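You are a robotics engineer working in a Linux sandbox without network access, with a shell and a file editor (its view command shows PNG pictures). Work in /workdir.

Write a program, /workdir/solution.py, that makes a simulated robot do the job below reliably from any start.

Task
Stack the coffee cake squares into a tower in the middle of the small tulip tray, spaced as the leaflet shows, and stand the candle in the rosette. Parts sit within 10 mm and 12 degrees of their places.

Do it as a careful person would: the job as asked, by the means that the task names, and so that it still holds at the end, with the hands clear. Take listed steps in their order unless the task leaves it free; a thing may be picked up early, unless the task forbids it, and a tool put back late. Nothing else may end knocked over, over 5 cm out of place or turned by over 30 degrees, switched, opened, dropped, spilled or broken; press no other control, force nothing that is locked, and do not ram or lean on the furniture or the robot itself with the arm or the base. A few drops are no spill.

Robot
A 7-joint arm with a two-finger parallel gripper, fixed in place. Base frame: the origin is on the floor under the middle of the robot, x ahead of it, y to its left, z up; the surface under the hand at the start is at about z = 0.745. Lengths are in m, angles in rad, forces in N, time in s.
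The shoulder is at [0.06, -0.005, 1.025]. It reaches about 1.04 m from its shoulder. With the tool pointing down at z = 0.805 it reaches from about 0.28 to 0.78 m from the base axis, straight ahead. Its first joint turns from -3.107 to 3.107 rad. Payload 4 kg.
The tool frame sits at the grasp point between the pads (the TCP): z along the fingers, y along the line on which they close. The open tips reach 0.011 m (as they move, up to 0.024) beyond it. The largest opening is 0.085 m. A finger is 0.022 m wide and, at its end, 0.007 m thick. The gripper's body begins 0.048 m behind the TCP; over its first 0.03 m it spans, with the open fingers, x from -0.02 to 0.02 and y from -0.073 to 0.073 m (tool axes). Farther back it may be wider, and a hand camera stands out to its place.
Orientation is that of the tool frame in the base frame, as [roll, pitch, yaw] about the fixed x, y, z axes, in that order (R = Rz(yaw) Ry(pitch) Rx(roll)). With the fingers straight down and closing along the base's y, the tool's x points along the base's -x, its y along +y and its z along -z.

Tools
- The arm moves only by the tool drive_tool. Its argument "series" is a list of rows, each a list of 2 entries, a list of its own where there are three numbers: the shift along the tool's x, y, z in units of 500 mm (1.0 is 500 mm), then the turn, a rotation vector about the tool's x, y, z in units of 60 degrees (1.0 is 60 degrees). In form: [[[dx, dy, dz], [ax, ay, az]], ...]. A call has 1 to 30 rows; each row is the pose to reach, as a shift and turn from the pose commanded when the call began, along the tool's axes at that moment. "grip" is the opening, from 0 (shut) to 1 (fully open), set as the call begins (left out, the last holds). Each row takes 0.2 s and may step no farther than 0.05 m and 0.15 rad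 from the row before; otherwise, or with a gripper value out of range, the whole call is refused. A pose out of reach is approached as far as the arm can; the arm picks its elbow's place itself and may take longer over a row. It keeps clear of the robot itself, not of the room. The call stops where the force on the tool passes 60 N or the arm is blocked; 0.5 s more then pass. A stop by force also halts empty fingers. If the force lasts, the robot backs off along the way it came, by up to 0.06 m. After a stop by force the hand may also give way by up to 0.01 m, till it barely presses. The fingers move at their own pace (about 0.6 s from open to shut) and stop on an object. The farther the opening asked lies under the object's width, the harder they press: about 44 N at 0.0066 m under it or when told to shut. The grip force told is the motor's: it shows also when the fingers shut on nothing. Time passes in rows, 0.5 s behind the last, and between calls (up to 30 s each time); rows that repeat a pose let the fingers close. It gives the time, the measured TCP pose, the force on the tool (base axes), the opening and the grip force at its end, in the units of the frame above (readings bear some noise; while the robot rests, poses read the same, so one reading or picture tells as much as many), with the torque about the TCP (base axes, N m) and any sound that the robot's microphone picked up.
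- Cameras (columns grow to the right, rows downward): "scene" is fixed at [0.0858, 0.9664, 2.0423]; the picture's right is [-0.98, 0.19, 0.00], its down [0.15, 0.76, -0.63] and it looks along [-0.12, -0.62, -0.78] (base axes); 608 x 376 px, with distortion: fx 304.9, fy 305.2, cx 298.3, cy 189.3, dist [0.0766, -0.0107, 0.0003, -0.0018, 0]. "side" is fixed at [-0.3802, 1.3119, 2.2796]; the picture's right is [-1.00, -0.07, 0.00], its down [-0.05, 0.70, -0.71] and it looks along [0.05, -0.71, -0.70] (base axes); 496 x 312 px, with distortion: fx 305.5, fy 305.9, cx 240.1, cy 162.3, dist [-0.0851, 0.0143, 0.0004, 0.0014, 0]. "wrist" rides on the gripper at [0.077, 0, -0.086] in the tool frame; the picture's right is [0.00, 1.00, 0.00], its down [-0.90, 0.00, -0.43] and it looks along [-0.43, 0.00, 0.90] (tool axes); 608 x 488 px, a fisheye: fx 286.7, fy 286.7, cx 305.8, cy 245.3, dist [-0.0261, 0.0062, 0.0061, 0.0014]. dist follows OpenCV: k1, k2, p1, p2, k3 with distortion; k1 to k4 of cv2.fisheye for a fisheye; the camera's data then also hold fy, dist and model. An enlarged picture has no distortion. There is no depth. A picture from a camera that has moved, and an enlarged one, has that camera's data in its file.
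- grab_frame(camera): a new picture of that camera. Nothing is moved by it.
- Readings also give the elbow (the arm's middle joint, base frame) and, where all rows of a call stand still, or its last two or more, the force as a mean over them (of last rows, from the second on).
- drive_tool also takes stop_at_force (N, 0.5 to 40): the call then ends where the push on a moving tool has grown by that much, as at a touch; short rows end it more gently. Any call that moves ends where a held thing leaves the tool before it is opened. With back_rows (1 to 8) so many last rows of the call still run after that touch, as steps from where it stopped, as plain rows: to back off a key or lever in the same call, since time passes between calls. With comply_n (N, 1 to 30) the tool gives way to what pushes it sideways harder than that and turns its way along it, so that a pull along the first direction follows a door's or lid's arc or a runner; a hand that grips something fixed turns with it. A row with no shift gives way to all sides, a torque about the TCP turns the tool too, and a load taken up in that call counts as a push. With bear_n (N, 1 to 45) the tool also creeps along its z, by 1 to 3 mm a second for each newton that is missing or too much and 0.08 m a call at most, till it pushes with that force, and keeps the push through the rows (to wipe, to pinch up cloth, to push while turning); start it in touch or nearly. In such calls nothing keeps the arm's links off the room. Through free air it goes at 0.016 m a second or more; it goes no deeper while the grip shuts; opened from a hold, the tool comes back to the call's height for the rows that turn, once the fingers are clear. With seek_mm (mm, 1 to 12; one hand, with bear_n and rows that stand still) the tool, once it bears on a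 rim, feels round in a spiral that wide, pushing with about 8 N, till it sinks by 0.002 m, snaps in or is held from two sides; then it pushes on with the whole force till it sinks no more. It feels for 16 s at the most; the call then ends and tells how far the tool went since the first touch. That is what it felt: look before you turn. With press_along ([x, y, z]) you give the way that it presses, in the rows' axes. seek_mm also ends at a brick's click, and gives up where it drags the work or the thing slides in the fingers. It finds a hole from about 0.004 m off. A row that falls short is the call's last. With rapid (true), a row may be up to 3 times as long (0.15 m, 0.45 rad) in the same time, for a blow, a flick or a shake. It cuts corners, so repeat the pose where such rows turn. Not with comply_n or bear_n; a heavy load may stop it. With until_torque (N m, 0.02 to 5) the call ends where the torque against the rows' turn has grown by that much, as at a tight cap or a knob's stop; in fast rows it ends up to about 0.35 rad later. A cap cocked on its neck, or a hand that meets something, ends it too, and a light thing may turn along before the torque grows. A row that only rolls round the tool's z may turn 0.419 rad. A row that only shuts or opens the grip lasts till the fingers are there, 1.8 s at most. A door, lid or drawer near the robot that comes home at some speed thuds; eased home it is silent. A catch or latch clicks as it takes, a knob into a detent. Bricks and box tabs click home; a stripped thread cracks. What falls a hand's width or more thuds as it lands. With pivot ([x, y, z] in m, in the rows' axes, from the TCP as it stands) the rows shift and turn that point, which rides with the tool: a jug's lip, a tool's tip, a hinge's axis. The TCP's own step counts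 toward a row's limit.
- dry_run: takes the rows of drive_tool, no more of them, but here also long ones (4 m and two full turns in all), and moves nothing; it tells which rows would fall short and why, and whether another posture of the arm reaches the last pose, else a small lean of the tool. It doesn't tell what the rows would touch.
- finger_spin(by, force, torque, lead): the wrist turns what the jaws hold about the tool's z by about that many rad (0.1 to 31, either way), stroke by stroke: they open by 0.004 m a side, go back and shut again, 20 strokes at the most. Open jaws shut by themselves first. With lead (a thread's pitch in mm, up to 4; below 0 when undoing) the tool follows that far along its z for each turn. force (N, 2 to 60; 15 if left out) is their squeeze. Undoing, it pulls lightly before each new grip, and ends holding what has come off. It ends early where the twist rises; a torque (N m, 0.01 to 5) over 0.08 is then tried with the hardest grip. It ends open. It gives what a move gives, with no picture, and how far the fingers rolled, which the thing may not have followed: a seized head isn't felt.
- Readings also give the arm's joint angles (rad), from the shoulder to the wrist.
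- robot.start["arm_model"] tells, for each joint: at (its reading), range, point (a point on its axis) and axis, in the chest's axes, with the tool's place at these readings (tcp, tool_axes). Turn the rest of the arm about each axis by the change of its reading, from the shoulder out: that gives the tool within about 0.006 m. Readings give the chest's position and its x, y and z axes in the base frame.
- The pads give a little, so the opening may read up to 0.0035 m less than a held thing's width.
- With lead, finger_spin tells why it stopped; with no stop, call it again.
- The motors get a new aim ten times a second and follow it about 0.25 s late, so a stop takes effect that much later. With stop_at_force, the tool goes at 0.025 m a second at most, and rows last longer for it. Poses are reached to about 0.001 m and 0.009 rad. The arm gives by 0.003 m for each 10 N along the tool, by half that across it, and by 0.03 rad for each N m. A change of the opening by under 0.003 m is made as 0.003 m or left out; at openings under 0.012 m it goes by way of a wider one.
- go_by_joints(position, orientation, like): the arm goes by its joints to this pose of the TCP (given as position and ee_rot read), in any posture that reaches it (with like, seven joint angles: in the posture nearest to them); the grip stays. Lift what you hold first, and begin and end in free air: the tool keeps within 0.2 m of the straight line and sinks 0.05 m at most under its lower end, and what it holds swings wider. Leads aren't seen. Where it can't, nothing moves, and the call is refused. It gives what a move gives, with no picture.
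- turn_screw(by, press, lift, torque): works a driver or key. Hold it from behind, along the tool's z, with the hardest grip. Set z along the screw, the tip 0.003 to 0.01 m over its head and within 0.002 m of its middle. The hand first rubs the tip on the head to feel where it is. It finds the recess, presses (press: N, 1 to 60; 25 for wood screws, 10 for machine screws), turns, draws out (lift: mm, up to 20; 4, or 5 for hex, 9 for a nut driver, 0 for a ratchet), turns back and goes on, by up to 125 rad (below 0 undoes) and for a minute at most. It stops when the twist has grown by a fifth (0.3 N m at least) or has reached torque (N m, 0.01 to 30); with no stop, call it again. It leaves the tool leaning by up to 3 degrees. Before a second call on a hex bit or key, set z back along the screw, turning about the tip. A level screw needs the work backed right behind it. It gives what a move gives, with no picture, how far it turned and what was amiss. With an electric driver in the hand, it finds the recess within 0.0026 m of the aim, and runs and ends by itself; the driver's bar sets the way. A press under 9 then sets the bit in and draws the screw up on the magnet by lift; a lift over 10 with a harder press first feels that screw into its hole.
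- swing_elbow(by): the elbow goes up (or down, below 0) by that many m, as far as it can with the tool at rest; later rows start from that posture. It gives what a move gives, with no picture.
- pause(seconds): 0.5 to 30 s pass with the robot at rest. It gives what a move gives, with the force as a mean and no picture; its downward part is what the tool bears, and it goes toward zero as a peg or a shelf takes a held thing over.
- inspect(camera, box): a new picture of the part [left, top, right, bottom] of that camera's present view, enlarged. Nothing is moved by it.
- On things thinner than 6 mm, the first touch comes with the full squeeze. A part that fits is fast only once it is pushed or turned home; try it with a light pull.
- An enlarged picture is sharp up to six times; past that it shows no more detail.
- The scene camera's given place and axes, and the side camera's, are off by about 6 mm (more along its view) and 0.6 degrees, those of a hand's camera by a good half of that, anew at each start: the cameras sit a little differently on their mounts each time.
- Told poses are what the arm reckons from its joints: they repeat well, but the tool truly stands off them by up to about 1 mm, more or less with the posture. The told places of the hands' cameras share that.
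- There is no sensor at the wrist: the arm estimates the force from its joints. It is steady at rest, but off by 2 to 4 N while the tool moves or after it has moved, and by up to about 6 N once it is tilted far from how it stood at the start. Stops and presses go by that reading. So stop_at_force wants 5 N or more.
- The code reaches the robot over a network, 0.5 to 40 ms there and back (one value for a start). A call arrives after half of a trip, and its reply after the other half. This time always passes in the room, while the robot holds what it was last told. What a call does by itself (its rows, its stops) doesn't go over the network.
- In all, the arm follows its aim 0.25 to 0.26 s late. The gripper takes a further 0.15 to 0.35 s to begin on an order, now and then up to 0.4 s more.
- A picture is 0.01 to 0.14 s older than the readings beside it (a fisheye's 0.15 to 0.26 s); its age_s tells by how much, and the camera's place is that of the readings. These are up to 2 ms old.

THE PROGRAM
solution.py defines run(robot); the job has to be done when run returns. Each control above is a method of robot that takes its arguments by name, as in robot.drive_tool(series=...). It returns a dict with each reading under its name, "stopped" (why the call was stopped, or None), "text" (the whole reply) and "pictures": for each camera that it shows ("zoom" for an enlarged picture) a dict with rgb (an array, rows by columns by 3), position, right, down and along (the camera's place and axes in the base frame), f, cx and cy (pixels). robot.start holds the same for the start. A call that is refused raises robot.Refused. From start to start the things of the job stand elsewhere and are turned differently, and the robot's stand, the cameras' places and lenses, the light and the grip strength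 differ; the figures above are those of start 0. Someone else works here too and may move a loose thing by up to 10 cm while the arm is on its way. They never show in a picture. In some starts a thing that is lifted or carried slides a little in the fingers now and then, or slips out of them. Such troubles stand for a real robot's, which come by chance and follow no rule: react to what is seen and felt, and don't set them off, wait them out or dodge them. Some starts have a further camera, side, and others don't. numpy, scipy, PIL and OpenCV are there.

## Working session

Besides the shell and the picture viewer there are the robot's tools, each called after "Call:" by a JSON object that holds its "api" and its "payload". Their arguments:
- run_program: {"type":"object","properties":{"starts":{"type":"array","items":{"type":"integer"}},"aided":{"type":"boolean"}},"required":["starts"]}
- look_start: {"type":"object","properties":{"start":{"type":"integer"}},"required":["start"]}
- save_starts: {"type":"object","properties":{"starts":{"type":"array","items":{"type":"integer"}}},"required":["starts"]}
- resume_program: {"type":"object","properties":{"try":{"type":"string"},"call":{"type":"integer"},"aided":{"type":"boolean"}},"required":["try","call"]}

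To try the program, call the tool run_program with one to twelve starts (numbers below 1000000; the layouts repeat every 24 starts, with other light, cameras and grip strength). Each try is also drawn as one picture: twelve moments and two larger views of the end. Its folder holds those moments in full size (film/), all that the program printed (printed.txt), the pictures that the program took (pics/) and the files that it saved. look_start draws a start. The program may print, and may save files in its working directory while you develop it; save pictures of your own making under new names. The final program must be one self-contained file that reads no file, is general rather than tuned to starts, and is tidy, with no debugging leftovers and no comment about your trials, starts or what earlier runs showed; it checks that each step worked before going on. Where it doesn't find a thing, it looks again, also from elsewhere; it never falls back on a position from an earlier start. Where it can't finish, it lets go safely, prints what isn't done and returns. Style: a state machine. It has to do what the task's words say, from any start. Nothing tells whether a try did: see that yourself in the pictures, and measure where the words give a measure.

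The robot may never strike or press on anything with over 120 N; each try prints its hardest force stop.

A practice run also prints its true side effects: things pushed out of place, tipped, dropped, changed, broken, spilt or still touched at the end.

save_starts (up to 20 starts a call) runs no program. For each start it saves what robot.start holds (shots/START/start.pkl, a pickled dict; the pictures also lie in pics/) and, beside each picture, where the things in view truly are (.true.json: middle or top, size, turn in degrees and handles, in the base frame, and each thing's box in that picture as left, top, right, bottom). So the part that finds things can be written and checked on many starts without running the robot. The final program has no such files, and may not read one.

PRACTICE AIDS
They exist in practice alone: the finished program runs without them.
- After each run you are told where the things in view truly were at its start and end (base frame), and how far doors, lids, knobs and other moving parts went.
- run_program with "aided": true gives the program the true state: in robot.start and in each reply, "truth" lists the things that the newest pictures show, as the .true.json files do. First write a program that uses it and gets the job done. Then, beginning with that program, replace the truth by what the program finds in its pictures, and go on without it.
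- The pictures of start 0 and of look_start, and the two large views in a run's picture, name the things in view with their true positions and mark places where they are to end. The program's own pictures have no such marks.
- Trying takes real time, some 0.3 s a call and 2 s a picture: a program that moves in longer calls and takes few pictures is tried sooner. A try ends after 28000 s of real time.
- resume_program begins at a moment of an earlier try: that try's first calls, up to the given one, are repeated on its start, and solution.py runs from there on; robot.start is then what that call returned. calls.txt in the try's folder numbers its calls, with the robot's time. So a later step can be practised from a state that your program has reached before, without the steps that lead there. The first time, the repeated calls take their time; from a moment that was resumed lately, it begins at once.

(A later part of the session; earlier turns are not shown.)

Call:
{"api": "run_program", "payload": {"starts": [3101,3001,2101,2102,2103,2104], "aided": true}}

```text
start 3101: the program ran to its end; ended at 1453 s after 1055 calls; force stops 0; side effects: none; picture: runs/039_start3101/film.png
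truly, at the start (base frame, m): small tulip tray middle [0.581, -0.06, 0.761], turned -93.0 degrees; chocolate-topped cake square middle [0.653, -0.296, 0.773], turned -92.0 degrees; white-iced cake square middle [0.488, -0.367, 0.773], turned -97.0 degrees; white-iced cake square middle [0.655, 0.164, 0.773], turned -91.0 degrees; white-iced cake square middle [0.493, -0.285, 0.773], turned -87.0 degrees; chocolate-topped cake square middle [0.568, -0.372, 0.773], turned -88.0 degrees; chocolate-topped cake square middle [0.733, -0.301, 0.773], turned -89.0 degrees; white-iced cake square middle [0.495, 0.164, 0.773], turned -91.0 degrees; chocolate-topped cake square middle [0.579, 0.23, 0.773], turned 89.0 degrees; chocolate-topped cake square middle [0.648, -0.377, 0.773], turned -91.0 degrees; coffee-iced cake square middle [0.575, 0.164, 0.773], turned -96.0 degrees; coffee-iced cake square middle [0.495, 0.246, 0.773], turned -89.0 degrees; coffee-iced cake square middle [0.735, 0.246, 0.773], turned -93.0 degrees; coffee-iced cake square middle [0.573, -0.29, 0.773], turned -88.0 degrees; rosette cake square middle [0.655, 0.246, 0.78], turned -96.0 degrees; candle board middle [0.61, -0.334, 0.759], turned -94.0 degrees
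truly, at the end (base frame, m): small tulip tray middle [0.581, -0.06, 0.761], turned -93.0 degrees; chocolate-topped cake square middle [0.58, -0.06, 0.767], turned -92.0 degrees; white-iced cake square middle [0.516, -0.057, 0.767], turned 178.0 degrees; white-iced cake square middle [0.581, 0.006, 0.767], turned -91.0 degrees; white-iced cake square middle [0.647, -0.061, 0.767], turned 177.0 degrees; chocolate-topped cake square middle [0.517, 0.009, 0.767], turned -95.0 degrees; chocolate-topped cake square middle [0.641, -0.128, 0.767], turned -92.0 degrees; white-iced cake square middle [0.577, -0.126, 0.767], turned -93.0 degrees; chocolate-topped cake square middle [0.514, -0.121, 0.767], turned -3.0 degrees; chocolate-topped cake square middle [0.649, 0.0, 0.767], turned -2.0 degrees; coffee-iced cake square middle [0.549, -0.026, 0.803], turned -92.0 degrees; coffee-iced cake square middle [0.613, -0.027, 0.803], turned -93.0 degrees; coffee-iced cake square middle [0.611, -0.095, 0.803], turned -92.0 degrees; coffee-iced cake square middle [0.549, -0.088, 0.803], turned 177.0 degrees; rosette cake square middle [0.58, -0.058, 0.846], turned 177.0 degrees; birthday candle middle [0.58, -0.058, 0.897], turned 35.0 degrees
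approach: the chocolate square is not where it was expected
carry: the coffee square slipped out of the fingers
carry: the rosette square slipped out of the fingers
carry: the candle slipped out of the fingers
lower: the tray has moved
check: the tray has moved
Done: the tower stands and the candle is in the rosette.

start 3001: the program ran to its end; ended at 1202 s after 853 calls; force stops 0; side effects: none; picture: runs/039_start3001/film.png
truly, at the start (base frame, m): small tulip tray middle [0.59, -0.061, 0.761], turned -94.0 degrees; chocolate-topped cake square middle [0.65, -0.288, 0.773], turned -86.0 degrees; white-iced cake square middle [0.493, -0.374, 0.773], turned -92.0 degrees; white-iced cake square middle [0.655, 0.164, 0.773], turned -91.0 degrees; white-iced cake square middle [0.49, -0.292, 0.773], turned -82.0 degrees; chocolate-topped cake square middle [0.573, -0.372, 0.773], turned -83.0 degrees; chocolate-topped cake square middle [0.73, -0.286, 0.773], turned -84.0 degrees; white-iced cake square middle [0.495, 0.164, 0.773], turned -91.0 degrees; chocolate-topped cake square middle [0.575, 0.246, 0.773], turned -90.0 degrees; chocolate-topped cake square middle [0.653, -0.37, 0.773], turned -86.0 degrees; coffee-iced cake square middle [0.575, 0.164, 0.773], turned -96.0 degrees; coffee-iced cake square middle [0.495, 0.246, 0.773], turned -89.0 degrees; coffee-iced cake square middle [0.735, 0.246, 0.773], turned -93.0 degrees; coffee-iced cake square middle [0.57, -0.29, 0.773], turned -83.0 degrees; rosette cake square middle [0.655, 0.246, 0.78], turned -96.0 degrees; birthday candle middle [0.733, -0.368, 0.798], turned -88.0 degrees
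truly, at the end (base frame, m): small tulip tray middle [0.59, -0.061, 0.761], turned -94.0 degrees; chocolate-topped cake square middle [0.528, 0.008, 0.767], turned -95.0 degrees; white-iced cake square middle [0.583, -0.127, 0.767], turned -94.0 degrees; white-iced cake square middle [0.593, 0.003, 0.767], turned 175.0 degrees; white-iced cake square middle [0.524, -0.054, 0.767], turned 176.0 degrees; chocolate-topped cake square middle [0.589, -0.061, 0.767], turned -94.0 degrees; chocolate-topped cake square middle [0.52, -0.119, 0.767], turned -94.0 degrees; white-iced cake square middle [0.656, -0.064, 0.767], turned 86.0 degrees; chocolate-topped cake square middle [0.647, -0.13, 0.767], turned -95.0 degrees; chocolate-topped cake square middle [0.659, -0.002, 0.767], turned -94.0 degrees; coffee-iced cake square middle [0.558, -0.026, 0.803], turned -95.0 degrees; coffee-iced cake square middle [0.621, -0.032, 0.803], turned -4.0 degrees; coffee-iced cake square middle [0.621, -0.094, 0.803], turned 86.0 degrees; coffee-iced cake square middle [0.555, -0.087, 0.803], turned 176.0 degrees; rosette cake square middle [0.588, -0.061, 0.846], turned 86.0 degrees; birthday candle middle [0.591, -0.059, 0.896], turned 129.0 degrees
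approach: the chocolate square is not where it was expected
carry: the chocolate square slipped out of the fingers
carry: the chocolate square slipped out of the fingers
carry: the coffee square slipped out of the fingers
carry: the coffee square slipped out of the fingers
carry: the rosette square slipped out of the fingers
Done: the tower stands and the candle is in the rosette.

start 2101: the program ran to its end; ended at 911 s after 607 calls; force stops 0; side effects: none; picture: runs/039_start2101/film.png
truly, at the start (base frame, m): small tulip tray middle [0.58, -0.06, 0.761], turned -90.0 degrees; chocolate-topped cake square middle [0.655, -0.284, 0.773], turned -88.0 degrees; white-iced cake square middle [0.495, -0.366, 0.773], turned -94.0 degrees; white-iced cake square middle [0.655, 0.164, 0.773], turned -91.0 degrees; white-iced cake square middle [0.495, -0.284, 0.773], turned -83.0 degrees; chocolate-topped cake square middle [0.575, -0.366, 0.773], turned -84.0 degrees; chocolate-topped cake square middle [0.735, -0.284, 0.773], turned -85.0 degrees; white-iced cake square middle [0.495, 0.164, 0.773], turned -91.0 degrees; chocolate-topped cake square middle [0.575, 0.246, 0.773], turned -90.0 degrees; chocolate-topped cake square middle [0.655, -0.366, 0.773], turned -88.0 degrees; coffee-iced cake square middle [0.575, 0.164, 0.773], turned -96.0 degrees; coffee-iced cake square middle [0.495, 0.246, 0.773], turned -89.0 degrees; coffee-iced cake square middle [0.735, 0.246, 0.773], turned -93.0 degrees; coffee-iced cake square middle [0.575, -0.284, 0.773], turned -85.0 degrees; rosette cake square middle [0.646, 0.271, 0.78], turned -136.0 degrees; birthday candle middle [0.735, -0.366, 0.798], turned -90.0 degrees
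truly, at the end (base frame, m): small tulip tray middle [0.58, -0.06, 0.761], turned -90.0 degrees; chocolate-topped cake square middle [0.644, -0.124, 0.767], turned -90.0 degrees; white-iced cake square middle [0.646, -0.058, 0.767], turned 180.0 degrees; white-iced cake square middle [0.581, -0.127, 0.767], turned -90.0 degrees; white-iced cake square middle [0.513, -0.06, 0.767], turned 180.0 degrees; chocolate-topped cake square middle [0.516, -0.126, 0.767], turned -90.0 degrees; chocolate-topped cake square middle [0.514, 0.003, 0.767], turned 180.0 degrees; white-iced cake square middle [0.579, 0.005, 0.767], turned -90.0 degrees; chocolate-topped cake square middle [0.58, -0.061, 0.767], turned -90.0 degrees; chocolate-topped cake square middle [0.643, 0.005, 0.767], turned -90.0 degrees; coffee-iced cake square middle [0.611, -0.092, 0.803], turned -90.0 degrees; coffee-iced cake square middle [0.547, -0.092, 0.803], turned -90.0 degrees; coffee-iced cake square middle [0.547, -0.026, 0.803], turned -89.0 degrees; coffee-iced cake square middle [0.61, -0.027, 0.803], turned 179.0 degrees; rosette cake square middle [0.579, -0.059, 0.846], turned 180.0 degrees; birthday candle middle [0.58, -0.062, 0.896], turned -150.0 degrees
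carry: the candle slipped out of the fingers
lower: the arm was stopped (stopped in row 2: the force on the tool changed by as much as 
lower: the tray has moved
lower: the tray has moved
lower: the tray has moved
lower: the tray has moved
lower: the arm was stopped (stopped in row 2: the force on the tool changed by as much as 
lower: the tray has moved
lower: the tray has moved
Done: the tower stands and the candle is in the rosette.

start 2102: the program ran to its end; ended at 903 s after 622 calls; force stops 0; side effects: none; picture: runs/039_start2102/film.png
truly, at the start (base frame, m): small tulip tray middle [0.58, -0.06, 0.761], turned -90.0 degrees; chocolate-topped cake square middle [0.659, -0.275, 0.773], turned -58.0 degrees; white-iced cake square middle [0.535, -0.454, 0.763], turned -171.0 degrees; white-iced cake square middle [0.655, 0.164, 0.773], turned -91.0 degrees; white-iced cake square middle [0.495, -0.284, 0.773], turned -83.0 degrees; chocolate-topped cake square middle [0.575, -0.366, 0.773], turned -84.0 degrees; chocolate-topped cake square middle [0.735, -0.284, 0.773], turned -85.0 degrees; white-iced cake square middle [0.495, 0.164, 0.773], turned -92.0 degrees; chocolate-topped cake square middle [0.575, 0.246, 0.773], turned -90.0 degrees; chocolate-topped cake square middle [0.655, -0.366, 0.773], turned -88.0 degrees; coffee-iced cake square middle [0.575, 0.164, 0.773], turned -96.0 degrees; coffee-iced cake square middle [0.495, 0.246, 0.773], turned -89.0 degrees; coffee-iced cake square middle [0.735, 0.246, 0.773], turned -93.0 degrees; coffee-iced cake square middle [0.575, -0.284, 0.773], turned -85.0 degrees; rosette cake square middle [0.655, 0.246, 0.78], turned -96.0 degrees; birthday candle middle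 [0.735, -0.366, 0.798], turned -90.0 degrees
truly, at the end (base frame, m): small tulip tray middle [0.58, -0.06, 0.761], turned -90.0 degrees; chocolate-topped cake square middle [0.643, -0.125, 0.767], turned 0.0 degrees; white-iced cake square middle [0.645, -0.06, 0.767], turned 180.0 degrees; white-iced cake square middle [0.579, -0.126, 0.767], turned -90.0 degrees; white-iced cake square middle [0.514, -0.059, 0.767], turned -180.0 degrees; chocolate-topped cake square middle [0.515, -0.124, 0.767], turned -91.0 degrees; chocolate-topped cake square middle [0.514, 0.004, 0.767], turned -180.0 degrees; white-iced cake square middle [0.578, 0.006, 0.767], turned -90.0 degrees; chocolate-topped cake square middle [0.579, -0.061, 0.767], turned -90.0 degrees; chocolate-topped cake square middle [0.644, 0.003, 0.767], turned -90.0 degrees; coffee-iced cake square middle [0.61, -0.092, 0.803], turned -90.0 degrees; coffee-iced cake square middle [0.547, -0.093, 0.803], turned -90.0 degrees; coffee-iced cake square middle [0.548, -0.026, 0.803], turned -90.0 degrees; coffee-iced cake square middle [0.612, -0.027, 0.803], turned 180.0 degrees; rosette cake square middle [0.577, -0.061, 0.846], turned -89.0 degrees; birthday candle middle [0.578, -0.063, 0.897], turned -86.0 degrees
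carry: the candle slipped out of the fingers
lower: the tray has moved
lower: the tray has moved
lower: the tray has moved
lower: the tray has moved
Done: the tower stands and the candle is in the rosette.

start 2103: the program ran to its end; ended at 753 s after 541 calls; force stops 0; side effects: none; picture: runs/039_start2103/film.png
truly, at the start (base frame, m): small tulip tray middle [0.541, -0.084, 0.761], turned 6.0 degrees; chocolate-topped cake square middle [0.655, -0.284, 0.773], turned -88.0 degrees; white-iced cake square middle [0.495, -0.366, 0.773], turned -94.0 degrees; white-iced cake square middle [0.648, 0.165, 0.773], turned -93.0 degrees; white-iced cake square middle [0.495, -0.284, 0.773], turned -83.0 degrees; chocolate-topped cake square middle [0.561, -0.367, 0.773], turned -178.0 degrees; chocolate-topped cake square middle [0.735, -0.284, 0.773], turned -85.0 degrees; white-iced cake square middle [0.489, 0.17, 0.773], turned -93.0 degrees; chocolate-topped cake square middle [0.571, 0.249, 0.773], turned -92.0 degrees; chocolate-topped cake square middle [0.655, -0.366, 0.773], turned -88.0 degrees; coffee-iced cake square middle [0.568, 0.167, 0.773], turned -98.0 degrees; coffee-iced cake square middle [0.491, 0.252, 0.773], turned -91.0 degrees; coffee-iced cake square middle [0.731, 0.244, 0.773], turned -95.0 degrees; coffee-iced cake square middle [0.575, -0.284, 0.773], turned -85.0 degrees; rosette cake square middle [0.651, 0.247, 0.78], turned -98.0 degrees; birthday candle middle [0.735, -0.366, 0.798], turned -90.0 degrees
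truly, at the end (base frame, m): small tulip tray middle [0.541, -0.084, 0.761], turned 6.0 degrees; chocolate-topped cake square middle [0.54, -0.085, 0.767], turned -84.0 degrees; white-iced cake square middle [0.533, -0.02, 0.767], turned -84.0 degrees; white-iced cake square middle [0.607, -0.077, 0.767], turned -173.0 degrees; white-iced cake square middle [0.548, -0.151, 0.767], turned -83.0 degrees; chocolate-topped cake square middle [0.611, -0.141, 0.767], turned -173.0 degrees; chocolate-topped cake square middle [0.484, -0.155, 0.767], turned -174.0 degrees; white-iced cake square middle [0.476, -0.09, 0.767], turned -174.0 degrees; chocolate-topped cake square middle [0.597, -0.014, 0.767], turned -84.0 degrees; chocolate-topped cake square middle [0.47, -0.027, 0.767], turned -174.0 degrees; coffee-iced cake square middle [0.567, -0.049, 0.803], turned -83.0 degrees; coffee-iced cake square middle [0.575, -0.111, 0.803], turned -174.0 degrees; coffee-iced cake square middle [0.512, -0.122, 0.803], turned -83.0 degrees; coffee-iced cake square middle [0.505, -0.056, 0.803], turned -83.0 degrees; rosette cake square middle [0.54, -0.086, 0.846], turned -84.0 degrees; birthday candle middle [0.541, -0.083, 0.896], turned -149.0 degrees
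carry: the candle slipped out of the fingers
lower: the arm was stopped (stopped in row 2: the force on the tool changed by as much as 
lower: the arm was stopped (stopped in row 2: the force on the tool changed by as much as 
Done: the tower stands and the candle is in the rosette.

start 2104: the program ran to its end; ended at 741 s after 539 calls; force stops 0; side effects: none; picture: runs/039_start2104/film.png
truly, at the start (base frame, m): small tulip tray middle [0.58, -0.06, 0.761], turned -90.0 degrees; chocolate-topped cake square middle [0.655, -0.284, 0.773], turned -88.0 degrees; white-iced cake square middle [0.513, -0.444, 0.763], turned -21.0 degrees; white-iced cake square middle [0.655, 0.164, 0.773], turned -91.0 degrees; white-iced cake square middle [0.495, -0.284, 0.773], turned -83.0 degrees; chocolate-topped cake square middle [0.575, -0.366, 0.773], turned -84.0 degrees; chocolate-topped cake square middle [0.735, -0.284, 0.773], turned -85.0 degrees; white-iced cake square middle [0.495, 0.164, 0.773], turned -91.0 degrees; chocolate-topped cake square middle [0.575, 0.246, 0.773], turned -90.0 degrees; chocolate-topped cake square middle [0.655, -0.366, 0.773], turned -88.0 degrees; coffee-iced cake square middle [0.566, 0.16, 0.773], turned 51.0 degrees; coffee-iced cake square middle [0.495, 0.246, 0.773], turned -89.0 degrees; coffee-iced cake square middle [0.735, 0.246, 0.773], turned -93.0 degrees; coffee-iced cake square middle [0.575, -0.284, 0.773], turned -85.0 degrees; rosette cake square middle [0.641, 0.265, 0.78], turned 101.0 degrees; candle board middle [0.615, -0.325, 0.759], turned -90.0 degrees
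truly, at the end (base frame, m): small tulip tray middle [0.58, -0.06, 0.761], turned -90.0 degrees; chocolate-topped cake square middle [0.643, -0.124, 0.767], turned -90.0 degrees; white-iced cake square middle [0.647, -0.059, 0.767], turned -90.0 degrees; white-iced cake square middle [0.58, -0.126, 0.767], turned -90.0 degrees; white-iced cake square middle [0.514, -0.059, 0.767], turned 180.0 degrees; chocolate-topped cake square middle [0.516, -0.125, 0.767], turned -90.0 degrees; chocolate-topped cake square middle [0.644, 0.004, 0.767], turned -90.0 degrees; white-iced cake square middle [0.579, 0.005, 0.767], turned -90.0 degrees; chocolate-topped cake square middle [0.579, -0.06, 0.767], turned -90.0 degrees; chocolate-topped cake square middle [0.515, 0.003, 0.767], turned 180.0 degrees; coffee-iced cake square middle [0.548, -0.093, 0.803], turned 0.0 degrees; coffee-iced cake square middle [0.611, -0.092, 0.803], turned -90.0 degrees; coffee-iced cake square middle [0.547, -0.027, 0.803], turned -90.0 degrees; coffee-iced cake square middle [0.612, -0.027, 0.803], turned -180.0 degrees; rosette cake square middle [0.58, -0.06, 0.846], turned 90.0 degrees; birthday candle middle [0.58, -0.064, 0.896], turned -132.0 degrees
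approach: the arm was stopped (stopped in row 2: the force on the tool changed by as much 
carry: the candle slipped out of the fingers
lower: the tray has moved
Done: the tower stands and the candle is in the rosette.
```

```bash
cd /workdir; grep -B9 -A3 "approach: the arm was stopped" runs/039_start2104/out.txt | cut -c1-200; grep -A14 "approach: the arm was stopped" runs/039_start2104/out.txt | grep MOVE | cut -c1-200; for r in 2101 2103; do echo "== $r"; n=$(grep -n "FAULT" runs/039_start$r/out.txt | tail -1 | cut -d: -f1); tail -n +$n runs/039_start$r/out.txt | awk '/search/{s=1} /\] (carry|approach)/{s=0} !s||/MOVE/' | grep  "MOVE\|>>>>\|candl\|roset\|!!\|evidence\|tray c" | cut -c1-175 | head -44; done
```

```text
[115 160s] check
     tray c0.00 s0.90 n69 [0.8 1.2 0.4]
     seen choco [ 517 -125  766] y0 t0 err [ 1.3 -0.5 -0.5] y0 (true tilt 0) c0.86 s0.98 n48 misfit 0.06
MOVE 3 3 ('choco [ 656 -367  772] y2 t0 err [ 0.9 -1.2 -1. ] y0 (true tilt 0)', 'grasp', [0.04, 0.0, 0.1], 0.062, 'drop', [0.0, 0.0, 0.1], np.float64(0.1))
[116 160s] approach
     seen choco [ 656 -366  773] y3 t0 err [ 1.3 -0.1 -0.1] y1 (true tilt 0) c0.92 s0.98 n48
     seen choco [ 656 -366  773] y3 t1 err [ 0.7 -0.   0.5] y1 (true tilt 0) c0.88 s0.98 n48
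     !! call 123 drive_tool stopped in row 2: the force on the tool changed by as much a [] 0.0624 0.1 [-1.8, 0.9, 2.0]
     last evidence c0.88 s0.98 n48
>>>> approach: the arm was stopped (stopped in row 2: the force on the tool changed by as much as was asked; the commanded pose now lies on the row's line, as far along as the tool got)
[123 169s] search [ 654.1 -366.9  745. ]
      candl [ 737 -367  811] y-4 t1 err [ 1.8 -0.9  1.4] y-4 (true tilt 0)
      choco [ 656 -367  772] y2 t0 err [ 1.1 -1.3 -1.1] y0 (true tilt 0)
MOVE 3 3 ('choco [ 737 -284  772] y5 t0 err [ 1.6 -0.4 -1.3] y-0 (true tilt 0)', 'grasp', [0.08, -0.0, 0.2], 0.062, 'drop', [0.0, 0.0, 0.2], np.float64(0.3))
== 2101
     !! call 445 drive_tool the held thing left the tool [] 0.0077 0.0 [1.1, -0.2, 1.4]
     last evidence c0.00 s0.28 n31
>>>> carry: the candle slipped out of the fingers
MOVE 14 14 ('candl [ 689 -242  775] y1 t64 err [ 0.8  1.3 -1.3] y13 (true tilt 67)', 'grasp', [-1.57, 0.0, 0.2], 0.034, 'drop', [-1.62, -0.0, -0.91], np.float64(0.57))
     seen candl [ 688 -243  775] y1 t64 err [ 0.1  0.6 -1.1] y13 (true tilt 67) c0.91 s1.00 n54
     seen candl [ 689 -243  775] y1 t64 err [ 0.5  0.4 -0.9] y13 (true tilt 67) c0.91 s0.98 n54
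     seen candl [ 689 -242  776] y1 t64 err [ 0.7  0.8 -0.8] y13 (true tilt 67) c0.91 s0.92 n54
     held candl [579 -61 977] y-0 t1 err [ 1.1  0.7 -0.1] y29 (true tilt 3) in hand [-6.6 -0.4 20.3] c0.91 s0.93 n33 0.0099 22.8
     tray c0.00 s0.78 n76 [ 3.1 -2.2 -2.5]
     seen roset [581 -62 838] y-0 t0 err [ 1.7 -1.7 -1.1] y-0 (true tilt 0) c0.90 s0.84 n56
     held candl [580 -62 929] y0 t0 err [1.2 1.2 0.6] y29 (true tilt 3) in hand [-6.7 -0.6 20.4] c0.91 s0.95 n33 0.0099 23.4
     tray c0.00 s0.92 n67 [ 2.6 -3.4 -3.3]
     seen roset [580 -62 838] y0 t1 err [ 1.1 -2.  -1.5] y0 (true tilt 0) c0.93 s0.76 n52
     !! call 479 drive_tool stopped in row 2: the force on the tool changed by as much a [] 0.0099 23.1 [-1.4, 0.5, 2.6]
     last evidence c0.93 s0.76 n52
>>>> lower: the arm was stopped (stopped in row 2: the force on the tool changed by as much as was asked; the commanded pose now lies on the row's line, as far along as the to
     held candl [582 -58 975] y-30 t2 err [-0.5 -1.2  0. ] y29 (true tilt 1) in hand [-6.8 -0.4 18.4] c0.91 s0.94 n33 0.0099 23.5
     last evidence c0.00 s0.74 n62
>>>> lower: the tray has moved
     held candl [579 -60 974] y30 t0 err [ 0.3 -0.5  0.1] y30 (true tilt 0) in hand [-7.4 -0.8 20.9] c0.91 s0.94 n33 0.0099 23.3
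     last evidence c0.00 s0.90 n42
>>>> lower: the tray has moved
     held candl [579 -60 975] y-30 t0 err [ 0.8 -1.  -0.2] y30 (true tilt 2) in hand [-7.1 -0.5 20.9] c0.91 s0.95 n33 0.0099 23.0
     tray c0.00 s1.00 n42 [-3.  1. -2.]
     seen roset [579 -61 836] y0 t0 err [-0.4 -1.1 -2.8] y0 (true tilt 0) c0.88 s0.98 n53
     held candl [579 -61 927] y-30 t1 err [ 0.2 -0.7  0.1] y30 (true tilt 2) in hand [-7.6 -0.3 20.7] c0.91 s0.94 n33 0.0099 23.3
     last evidence c0.00 s0.45 n44
>>>> lower: the tray has moved
     held candl [579 -62 974] y30 t1 err [ 0.8 -1.9 -0.3] y30 (true tilt 1) in hand [-8.2  0.  22.6] c0.91 s0.79 n33 0.0099 23.0
     last evidence c0.00 s0.59 n62
>>>> lower: the tray has moved
     held candl [578 -60 975] y-0 t1 err [-0.2 -0.7 -0.4] y30 (true tilt 1) in hand [-7.5 -0.4 20.7] c0.91 s0.94 n33 0.0099 22.9
     tray c0.00 s0.64 n74 [-2.6 -0.7 -4.9]
     seen roset [578 -59 836] y0 t0 err [-1.4  1.1 -2.5] y0 (true tilt 0) c0.92 s0.87 n51
     held candl [577 -58 927] y-0 t1 err [-0.5 -0.5 -0.7] y30 (true tilt 2) in hand [-7.3 -0.6 20.7] c0.91 s0.91 n33 0.0099 23.4
     tray c0.00 s0.81 n65 [-2.4  0.9 -4.1]
     seen roset [578 -58 837] y0 t1 err [-0.9  2.4 -1.6] y0 (true tilt 0) c0.93 s0.78 n53
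     !! call 544 drive_tool stopped in row 2: the force on the tool changed by as much a [] 0.0099 23.3 [1.4, -2.2, -0.7]
     last evidence c0.93 s0.78 n53
>>>> lower: the arm was stopped (stopped in row 2: the force on the tool changed by as much as was asked; the commanded pose now lies on the row's line, as far along as the to
     held candl [579 -63 977] y-0 t2 err [-0.2 -4.1 -0.2] y30 (true tilt 0) in hand [-9.9 -0.3 23.8] c0.91 s0.88 n33 0.0099 23.8
     last evidence c0.00 s0.70 n71
>>>> lower: the tray has moved
     held candl [580 -61 973] y30 t1 err [-0.3 -0.3 -0.2] y30 (true tilt 1) in hand [-7.4 -0.4 22.4] c0.91 s0.94 n33 0.0099 22.6
== 2103
     !! call 454 drive_tool the held thing left the tool [] 0.0076 0.1 [0.4, 1.3, 2.9]
     last evidence c0.00 s0.55 n19
>>>> carry: the candle slipped out of the fingers
MOVE 14 14 ('candl [483  18 777] y4 t52 err [-0.8  1.  -0.8] y16 (true tilt 52)', 'grasp', [1.76, -0.0, 0.1], 0.034, 'drop', [-1.38, 0.0, -0.81], np.float64(0.48))
     seen candl [484  17 777] y4 t52 err [-0.1 -0.2 -0.4] y16 (true tilt 52) c0.91 s1.00 n54
     seen candl [484  16 777] y4 t52 err [-0.1 -0.2  0.1] y16 (true tilt 52) c0.91 s0.98 n54
     seen candl [484  17 778] y4 t52 err [ 0.2 -0.   0.6] y16 (true tilt 52) c0.91 s0.98 n54
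     held candl [540 -84 977] y0 t2 err [ 0.5 -0.1  1. ] y4 (true tilt 0) in hand [-7.7 -0.3 18.7] c0.91 s0.94 n34 0.01 18.9
     tray c0.00 s0.69 n55 [ 1.6 -1.4  2.4]
     seen roset [541 -87 838] y6 t0 err [ 1.2 -2.6 -0.8] y-0 (true tilt 0) c0.91 s0.92 n52
     held candl [541 -88 929] y0 t1 err [ 1.  -0.8  0.8] y4 (true tilt 1) in hand [-7.3 -0.5 18.7] c0.91 s0.94 n34 0.01 19.4
     tray c0.00 s0.68 n56 [ 1.7 -1.6  2.4]
     seen roset [541 -87 838] y6 t1 err [ 1.1 -3.4 -0.9] y0 (true tilt 0) c0.93 s0.96 n50
     !! call 489 drive_tool stopped in row 2: the force on the tool changed by as much a [] 0.01 19.3 [-0.8, 2.9, 0.1]
     last evidence c0.93 s0.96 n50
>>>> lower: the arm was stopped (stopped in row 2: the force on the tool changed by as much as was asked; the commanded pose now lies on the row's line, as far along as the to
     held candl [540 -84 978] y-30 t2 err [ 0.5 -1.   0. ] y3 (true tilt 4) in hand [-7.5 -0.1 18.4] c0.91 s0.91 n34 0.01 19.0
     tray c0.00 s0.85 n66 [-1.2 -1.6 -0.2]
     seen roset [540 -87 838] y6 t0 err [-0.4 -3.  -0.8] y-0 (true tilt 0) c0.90 s0.98 n55
     held candl [540 -88 929] y-30 t0 err [ 0.5 -0.8  0.9] y3 (true tilt 2) in hand [-7.5 -0.  18.3] c0.91 s0.94 n34 0.01 19.1
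     tray c0.00 s0.84 n67 [-2.  -1.5 -0.8]
     seen roset [539 -87 838] y6 t1 err [-0.6 -2.8 -1. ] y-0 (true tilt 0) c0.91 s0.94 n54
     !! call 505 drive_tool stopped in row 2: the force on the tool changed by as much a [] 0.01 19.2 [0.0, 2.1, 2.1]
     last evidence c0.91 s0.94 n54
>>>> lower: the arm was stopped (stopped in row 2: the force on the tool changed by as much as was asked; the commanded pose now lies on the row's line, as far along as the to
     held candl [540 -83 976] y30 t1 err [ 0.2 -0.4  0.1] y-1 (true tilt 0) in hand [-7.6 -0.4 19.9] c0.91 s0.96 n34 0.01 19.7
     tray c0.00 s0.97 n65 [-3.5 -1.7  1.5]
     seen roset [539 -86 838] y7 t1 err [-0.9 -2.1 -1.3] y1 (true tilt 0) c0.91 s0.95 n54
     held candl [540 -86 929] y30 t1 err [-0.2 -0.5  0.9] y-1 (true tilt 1) in hand [-7.9  0.1 19.8] c0.91 s0.92 n34 0.01 19.4
     tray c0.00 s1.00 n51 [-3.6 -0.8 -0.3]
     seen roset [539 -86 839] y7 t1 err [-1.1 -1.9 -0.5] y1 (true tilt 0) c0.90 s0.94 n62
     tray c0.00 s0.97 n70 [-2.4 -1.5  2.1]
     seen candl [538 -85 910] y30 t2 err [-3.  -2.4  2.4] y-1 (true tilt 6) c0.91 s0.94 n47 misfit 0.20
```

```bash
cd /workdir && ls && wc -l src/*.py && cat build.sh && cat src/e_job.py
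```

```text
__pycache__
aided.py
alib.py
aug.py
build.sh
built.py
cand.py
carry.py
cases
cast.npy
cd.py
cls.py
col.py
col2.py
cs.py
dbg1.py
dbg2.py
ds.py
ed.py
ev.py
ev2.py
exp.py
f21.py
gl.py
grips.py
hand.py
hand2.py
jt.py
lib.py
ls_.py
mkcases.py
mod.py
mounts.pkl
odd.py
ov.py
pics
plot.py
plot2.py
px.py
rep.py
replay.py
rim.py
rimfit.npy
rp.py
runs
samples.npy
sheet.py
shots
simcand.py
simplan.py
solution.py
src
src_bak1
src_bak2
src_bak3
st.py
start0
stats.npy
stats.py
t1.py
t10.py
t11.py
t12.py
t13.py
t14.py
t2.py
t3.py
t4.py
t5.py
t6.py
t7.py
t8.py
t9.py
tools_dump.py
v
  306 src/a_things.py
  436 src/b_vision.py
  306 src/c_planning.py
  139 src/d_arm.py
  436 src/e_job.py
   94 src/z_debug.py
 1717 total
#!/bin/sh
cd /workdir
if [ "$1" = final ]; then cat src/[a-y]_*.py > solution.py; else cat src/[a-z]_*.py > solution.py; fi
python -m py_compile solution.py && wc -l solution.py


# ---------------------------------------------------------------- the job

OVERVIEW = Frame(np.array([0.55, 0.0, 1.08]), tool_axes(0, 0, 0.3))
WELL_PLACED, STILL_PLACED = 0.55, 0.85
MOST_STEPS, MOST_UPSETS, MOST_DETOURS, MOST_DEAD_ENDS = 500, 40, 30, 3

# Spots that cover the work area, ahead of the robot and to the left of the tray.
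TABLE_PARTS = [(0.64, -0.27), (0.64, 0.27), (0.64, 0), (0.42, 0), (0.42, -0.27), (0.42, 0.27),
               (0.64, 0.45), (0.64, -0.45)]


def stations_around(spot):
    """Tool poses from which the camera looks slantwise at the spot, from four sides."""
    way = (spot - SHOULDER_JOINT)[:2]
    bearing, stations = np.arctan2(way[1], way[0]), []
    for twist, height in ((2.3, 0.93), (0.8, 0.97), (-0.8, 0.93), (-2.3, 0.97)):
        radius = np.clip(np.linalg.norm(way), 0.33, 0.61)
        centre = SHOULDER_JOINT * [1, 1, 0] + radius * spokes(bearing) + 0.03 * spokes(bearing + twist) + UP * height
        stations.append(Frame(centre, tool_axes(bearing + twist, 0, 0.05)))
    return stations


def area_around(spot, radius=0.2):
    return np.clip(spot[:2] + [[-radius], [radius]], *WORK_AREA)


def within(area, thing):
    return (area[0] <= thing.centre[:2]).all() and (thing.centre[:2] <= area[1]).all()


class Job:
    """The state machine. Each state does one step, checks it and returns the next state.

    start > find_tray > search > plan > approach > grip > carry > lower > release > check > plan ...
    A step that fails raises an Upset, which leads to search and from there to plan again."""

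    def __init__(self, robot):
        self.arm = Arm(robot)
        self.planner = Planner()
        self.tray = None
        self.things = []            # cakes and candle as last seen, without the one in the hand
        self.home_spots = []        # where cakes stood at first: flat places to put one aside
        self.candle_home = None
        self.searches = []          # where to look next while something is missing
        self.layers_checked = 0
        self.tries = Counter()      # by place: how often it was filled
        self.detours = 0            # moves made only to clear the way
        self.stuck = None           # the thing that these moves are to free
        self.dead_ends = 0          # how often no move was found
        self.place = None           # index in PLACES of the place being filled; None when putting aside
        self.move = None
        self.upsets = 0

    def run(self):
        state = self.start
        for _ in range(MOST_STEPS):
            try:
                state = state()
            except Upset as upset:
                state = self.recover(upset, state)
            if state is None:
                break
        self.wind_up()

    # ---- what is known

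    @property
    def scene(self):
        return self.things + [part for part in (self.tray, self.candle_home and self.candle_home.holder) if part]

    @property
    def missing(self):
        return NEEDED - Counter(thing.kind for thing in self.things + [self.arm.held] if thing)

    def goal(self, place):
        kind, along, across, layer = PLACES[place]
        if kind == "candle":
            rosette = next((thing for thing in self.things if thing.kind == "rosette"), self.goal(place - 1))
            return Candle(rosette.out(UP * CANDLE_SEAT), np.eye(3))
        centre = [along * PITCH, across * PITCH, TRAY_FLOOR + (2 * layer + 1) * CAKE_HALF[2]]
        return Cake(self.tray.out(centre), self.tray.axes, kind)

    def progress(self, strict=True):
        """The places that are still open, the next one first, and the things that fill none."""
        open_places, spare = [], list(self.things)
        for place in range(len(PLACES)):
            goal = self.goal(place)
            thing = min((thing for thing in spare if thing.kind == goal.kind),
                        key=lambda thing: misfit(thing, goal), default=None)
            easy_to_redo = (strict and thing and thing.kind != "candle" and self.tries[place] < 3
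                            and not lying_on(thing, self.things))
            if thing and misfit(thing, goal) < (WELL_PLACED if easy_to_redo else STILL_PLACED):
                spare.remove(thing)
            else:
                open_places.append(place)
        return open_places, spare

    # ---- moving and looking

    def travel(self, tool):
        if self.arm.contorted:
            self.arm.follow([within_reach(self.arm.tool.shifted(UP * (OVERVIEW.centre - self.arm.tool.centre)))])
            self.arm.unfold(OVERVIEW)
        self.arm.follow(Obstacles(self.scene).route(self.arm.tool, tool, self.arm.shape))

    def look_from(self, stations):
        """A picture from each station, beginning with the end of the list that is nearer in yaw."""
        views = []
        first, last = (abs(attitude(tool)[0] - attitude(self.arm.tool)[0]) for tool in (stations[0], stations[-1]))
        for tool in stations if first < last else stations[::-1]:
            lift = Obstacles(self.scene).lift(tool.out(self.arm.shape), 0.03)
            self.travel(within_reach(tool.shifted(UP * max(lift, 0))))
            views.append(self.arm.look())
            if self.arm.held:
                self.arm.check_cargo(views[-1], self.things)
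                views[-1].hide(self.arm.cargo.boxes)
        return views

    def update_tray(self, views):
        """Follows the tray, and what stands on it, to where the pictures show it."""
        sights = sights_of(views, self.things)
        fit = fit_tray(self.tray, sights)
        if fit.support < 0.75:
            fit = max(fit, search_tray(sights_of(views), self.tray.centre[2]), key=lambda fit: fit.support)
        if fit.support < 0.6:
            raise Upset("the tray is not to be seen clearly", self.tray.centre)
        self.things = [thing.carried(self.tray, fit.thing) if self.tray.holds(thing) else thing
                       for thing in self.things]
        self.tray = fit.thing

    def update_things(self, views, area, thorough):
        """Measures the known things in the area anew, forgets those that are gone and finds the missing."""
        table, unseen = self.tray.centre[2], []
        for thing in sorted(self.things, key=lambda thing: -thing.centre[2]):
            if within(area, thing):
                others = [other for other in self.things if other is not thing]
                sighting = sight_resting(thing, sights_of(views, others))
                hidden = sighting.points < 40
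                if sighting.sure and not hidden and overlap(sighting.thing, others) < 0.008:
                    others.append(sighting.thing)
                elif hidden or lying_on(thing, others):
                    others.append(thing)
                else:
                    unseen.append(thing)
                self.things = others
        self.things += find_cakes(views, area, table, self.things, self.missing, thorough)
        covered = [thing for thing in unseen if self.missing[thing.kind] and overlap(thing, self.things) < 0.008]
        if covered:
            wanted = self.missing - Counter(thing.kind for thing in covered)
            covers = find_cakes(views, area, table, self.things + covered, wanted, thorough)
            self.things += covers + [thing for thing in covered if lying_on(thing, covers)]
        if self.missing["candle"]:
            self.things += find_candle(views, area, table, self.things)
        self.note_homes()

    def note_homes(self):
        for thing in self.things:
            if thing.tilt > 0.2 or self.tray.holds(thing):
                continue
            spot = thing.out(UP * (SPIKE_TIP if thing.kind == "candle" else -CAKE_HALF[2]))
            if spot[2] > TABLE_HEIGHT + 0.022:
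                continue
            if thing.kind == "candle":
                self.candle_home = Candle(spot - UP * SPIKE_TIP, np.eye(3))
            elif all(np.linalg.norm(spot - old) > 0.02 for old in self.home_spots):
                self.home_spots.append(spot)

    def check_tray(self, view):
        sights = sights_of([view], self.things + ([self.arm.cargo] if self.arm.held else []))
        fit = fit_tray(self.tray, sights, spread=(0.003, 0.003, 0.015), reaches=(0.006, 0.003, 0.002))
        shift, _ = apart(self.arm.tool.carried(self.tray, fit.thing), self.arm.tool)
        if fit.points >= 20 and (fit.support < 0.6 or shift > 0.0045):
            raise Upset("the tray has moved", self.tray.centre)

    def find_again(self, thing, view):
        """Measures a thing that should be right under the hand, unless the cargo hides it, and keeps the result."""
        others = [other for other in self.things if other is not thing]
        sights = sights_of([view], others + ([self.arm.cargo] if self.arm.held else []))
        if self.arm.held and sight(thing, sights, AT_REST).points < 24:
            return thing
        sighting = sight_near(thing, sights, AT_REST)
        if not sighting.sure:
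            raise Upset(f"the {name_of(thing)} is not where it was expected", thing.centre)
        self.things = others + [sighting.thing]
        self.note_homes()
        return sighting.thing

    # ---- choosing the next move

    def free_spots(self, thing):
        """The roomiest flat spots, on the boards or the tray, that the next place does not need."""
        others = [other for other in self.scene if other is not thing]
        wanted = [self.goal(place) for place in self.progress()[0][:1]]
        floor = [self.goal(place).centre - UP * CAKE_HALF[2] for place, entry in enumerate(PLACES) if entry[3] == 0]
        spots = [spot for spot in self.home_spots if not self.tray.holds(Frame(spot, np.eye(3)))] + floor
        columns = [box.column() for other in others + wanted for box in other.boxes]
        rooms = [min(column.distance(spot + UP * CAKE_HALF[2]) for column in columns) for spot in spots]
        return [spots[k] for k in np.argsort(rooms)[::-1][:5] if rooms[k] > 0.036]

    def aside(self, thing):
        """Poses in which the thing can be put down out of the way."""
        if thing.kind == "candle":
            return equivalents(self.candle_home) if self.candle_home else []
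        return [pose for spot in self.free_spots(thing) for pose in ways_to_rest(thing, spot)]

    def move_aside(self, things, scene):
        """The best move that puts one of the things aside: righted if that can be done, else as it lies."""
        return (self.planner.move([(thing, self.aside(thing)) for thing in things], scene)
                or self.planner.move([(thing, [facing_robot(thing, spot) for spot in self.free_spots(thing)])
                                      for thing in things if thing.tilt > 0.9], scene))

    def hindrances(self, thing):
        """What lies on the thing, or else the neighbours that keep the hand from it or prop it up."""
        def free_without(others):
            gone = others + [top for other in others for top in lying_on(other, self.things)]
            return self.move_aside([thing], [part for part in self.scene if part not in gone])

        near = [other for other in self.things if other is not thing and apart(thing, other)[0] < 0.1]
        return (lying_on(thing, self.things) or [other for other in near if free_without([other])]
                or (near if free_without(near) else [other for other in near if overlap(thing, [other]) > -0.004]))

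    def make_way(self, things):
        """A move that puts aside one of the things or, failing that, what hinders one."""
        for _ in range(5):
            move = self.move_aside([thing for thing in things if not lying_on(thing, self.things)], self.scene)
            if move or not things:
                return move
            things = self.hindrances(things[0])
        return None

    def choose_move(self, place, spare):
        """Fills the place if it can, else clears the way for that. What has strayed onto the tray goes first."""
        goal = self.goal(place)
        stuck = [thing for thing in self.things if self.stuck and apart(thing, self.stuck)[0] < 0.015]
        intruders = [thing for thing in in_the_way(goal, self.things)
                     if thing.kind != "rosette" or goal.kind != "candle"]
        strays = [thing for thing in spare if self.tray.holds(thing) and (thing.tilt > 0.3 or thing.kind == goal.kind)]
        candidates = [thing for thing in intruders or strays or spare if thing.kind == goal.kind]
        free = [] if stuck or len(intruders) > 1 else [one for one in candidates if not lying_on(one, self.things)]
        crowd = [thing for thing in spare if apart(thing, goal)[0] < 0.08]
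        awkward = stuck or intruders or strays or crowd or candidates
        for least_room in (SNUG_ROOM, LEAST_ROOM):
            self.planner.least_room = least_room
            self.place, self.stuck = place, None
            self.move = self.planner.move([(thing, equivalents(goal)) for thing in free], self.scene)
            if awkward and not self.move:
                self.place, self.stuck, self.move = None, awkward[0], self.make_way(awkward)
                self.detours += bool(self.move)
            if self.move:
                break

    def aim(self):
        """Works out the tool pose that sets the cargo down, from how it sits in the hand now."""
        held, obstacles = self.arm.held, Obstacles(self.scene)
        goals = [self.move.goal] if self.place is None else equivalents(self.goal(self.place))
        choice = self.planner.drop(held, goals, obstacles, self.move.drop)
        if not choice:
            self.place = None
            choice = (self.planner.drop(held, self.aside(self.arm.cargo), obstacles, self.move.drop)
                      or self.planner.drop(held, [self.move.thing], obstacles, self.move.grasp))
        if not choice:
            raise Upset(f"there is no way to set the {name_of(held)} down", self.move.goal.centre)
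        self.move.goal, self.move.drop = choice

    # ---- states

    def start(self):
        self.arm.unfold(OVERVIEW)
        return self.find_tray

    def find_tray(self):
        """Finds the tray, and with it how the camera sits on its mount and tints its pictures."""
        for aside in (0, 0, 0.25, -0.25, 0):
            rough = search_tray(sights_of(self.look_from([OVERVIEW.shifted(np.array([0, aside, 0]))])), TABLE_HEIGHT)
            if rough.support < 0.2:
                continue
            views = self.look_from(stations_around(rough.thing.centre))
            fit = calibrate(rough.thing, views)
            if fit.support > 0.85:
                self.tray, self.arm.mount, self.arm.white = fit.thing, fit.step[4:], colour_cast(fit.thing, views)
                self.searches = [(part, thorough) for thorough in (False, True) for part in self.parts_of_table()]
                return self.search
        return None

    def parts_of_table(self):
        return [np.array([x, self.tray.centre[1] + y, TABLE_HEIGHT]) for x, y in TABLE_PARTS]

    def plan_searches(self, spot):
        spot = np.r_[np.clip(spot[:2], *WORK_AREA), TABLE_HEIGHT]
        parts = sorted(self.parts_of_table(), key=lambda part: np.linalg.norm(part - spot))
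        self.searches = [(part, True) for part in [spot] + parts]

    def search(self):
        spot, thorough = self.searches[0]
        views, area = self.look_from(stations_around(spot)), area_around(spot)
        if within(area, self.tray):
            self.update_tray(views)
        self.update_things(views, area, thorough)
        self.searches.pop(0)
        return self.plan

    def plan(self):
        if self.missing and self.searches:
            return self.search
        open_places, spare = self.progress()
        if self.arm.held:
            if self.place not in open_places[:1] or in_the_way(self.goal(self.place), spare):
                self.place, self.move.goal = None, next(iter(self.aside(self.arm.cargo)), self.move.thing)
            return self.carry
        layer = PLACES[open_places[0]][3] if open_places else PLACES[-1][3] + 1
        if self.layers_checked < layer:
            self.layers_checked = layer
            self.plan_searches(self.tray.centre)
            return self.search
        if not open_places or self.detours > MOST_DETOURS:
            return None
        self.choose_move(open_places[0], spare)
        if self.move:
            return self.approach
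        self.dead_ends += 1
        self.plan_searches((self.stuck or self.tray).centre)
        return self.search if self.dead_ends <= MOST_DEAD_ENDS else None

    def approach(self):
        """Comes down on the thing in stages, and makes sure at each that it is still there."""
        move, manner = self.move, handling(self.move.thing)
        self.travel(raised(move.grasp, manner.hover))
        self.arm.set_opening(move.opening)
        for height in (manner.before_taking, 0, None):
            thing = self.find_again(move.thing, self.arm.look())
            distance, angle = apart(thing, move.thing)
            if distance + 0.03 * angle > 0.005:
                self.arm.follow([raised(move.grasp, manner.hover)])
                return self.plan
            move.thing, move.grasp = thing, move.grasp.carried(move.thing, thing)
            if height is not None:
                self.arm.follow([raised(move.grasp, height)], gently=True)
        return self.grip

    def grip(self):
        thing, manner = self.move.thing, handling(self.move.thing)
        if not self.arm.close(manner):
            self.arm.set_opening(self.move.opening)
            raise Upset(f"the grip on the {name_of(thing)} is not sound", thing.centre)
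        self.things.remove(thing)
        held = thing.carried(self.arm.tool, ORIGIN).pinched([0, 1, 0], self.arm.opening)
        self.arm.held = held.shifted(held.centre * [0, -1, 0])
        self.arm.follow([raised(self.arm.tool, height) for height in (0.005, 0.02, manner.hover)])
        return self.carry

    def carry(self):
        self.aim()
        self.travel(raised(self.move.drop, handling(self.arm.held).hover))
        return self.lower

    def lower(self):
        """Comes down in stages, and aims anew at each from the cargo and the place as they are now."""
        manner = handling(self.arm.held)
        for above, height in ((manner.hover, manner.before_setting), (manner.before_setting, manner.gap)):
            view = self.arm.look()
            self.arm.check_cargo(view, self.things)
            if self.place is not None:
                self.check_tray(view)
                if self.arm.held.kind == "candle":
                    self.find_again(next(thing for thing in self.things if thing.kind == "rosette"), view)
            self.aim()
            shift = raised(self.move.drop, above).centre - self.arm.tool.centre
            if np.hypot(*shift[:2]) > 0.005 or apart(self.move.drop, self.arm.tool)[1] > 0.12:
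                self.arm.follow([raised(self.arm.tool, manner.hover - above)])
                return self.carry
            self.arm.follow([raised(self.move.drop, level) for level in (above, height)], gently=True)
        return self.release

    def release(self):
        manner, cargo = handling(self.arm.held), self.arm.cargo
        self.arm.set_opening(manner.release)
        self.arm.held, self.move.thing = None, cargo.pinched(UP, FULL_OPENING)
        if self.place is not None:
            self.tries[self.place] += 1
            self.layers_checked = min(self.layers_checked, PLACES[self.place][3])
        self.arm.wait_for_fingers()
        self.arm.follow([raised(self.arm.tool, height) for height in (0.01, 0.03, manner.hover)])
        return self.check

    def check(self):
        """Looks at what was set down; what was let go tilted has toppled, and is looked for from all sides."""
        if self.move.thing.tilt > 0.25:
            self.plan_searches(self.move.thing.centre)
            return self.search
        view = self.arm.look()
        if self.place is not None:
            self.check_tray(view)
        self.find_again(self.move.thing, view)
        return self.plan

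    def recover(self, upset, state):
        """Notes what failed, and goes on by looking around where it happened."""
        print(f"{state.__name__}: {upset}")
        self.upsets += 1
        if self.upsets > MOST_UPSETS:
            return None
        if self.tray is None:
            return self.start
        if state in (self.approach, self.grip) and not self.arm.held:
            self.planner.failures.append(self.move.grasp)
        elif state in (self.carry, self.lower) and self.arm.held:
            self.planner.failures.append(self.move.drop)
        self.plan_searches(upset.spot)
        return self.search

    def wind_up(self):
        """Sets down what is still held, takes the hand clear and tells what isn't done."""
        try:
            if self.arm.held:
                self.travel(raised(self.move.grasp, handling(self.arm.held).hover))
                self.arm.follow([self.move.grasp], gently=True)
        except Upset as upset:
            print(f"putting back: {upset}")
        try:
            if self.arm.held:
                self.arm.set_opening(handling(self.arm.held).release)
                self.arm.held = None
            self.travel(OVERVIEW.shifted(np.array([-0.1, 0, 0])))
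        except Upset as upset:
            print(f"withdrawing: {upset}")
        undone = self.progress(strict=False)[0] if self.tray else range(len(PLACES))
        if undone:
            print("Not done: " + ", ".join(f"{PLACES[place][0]} in layer {PLACES[place][3] + 1}" for place in undone))
        else:
            print("Done: the tower stands and the candle is in the rosette.")


def run(robot):
    Job(robot).run()
```

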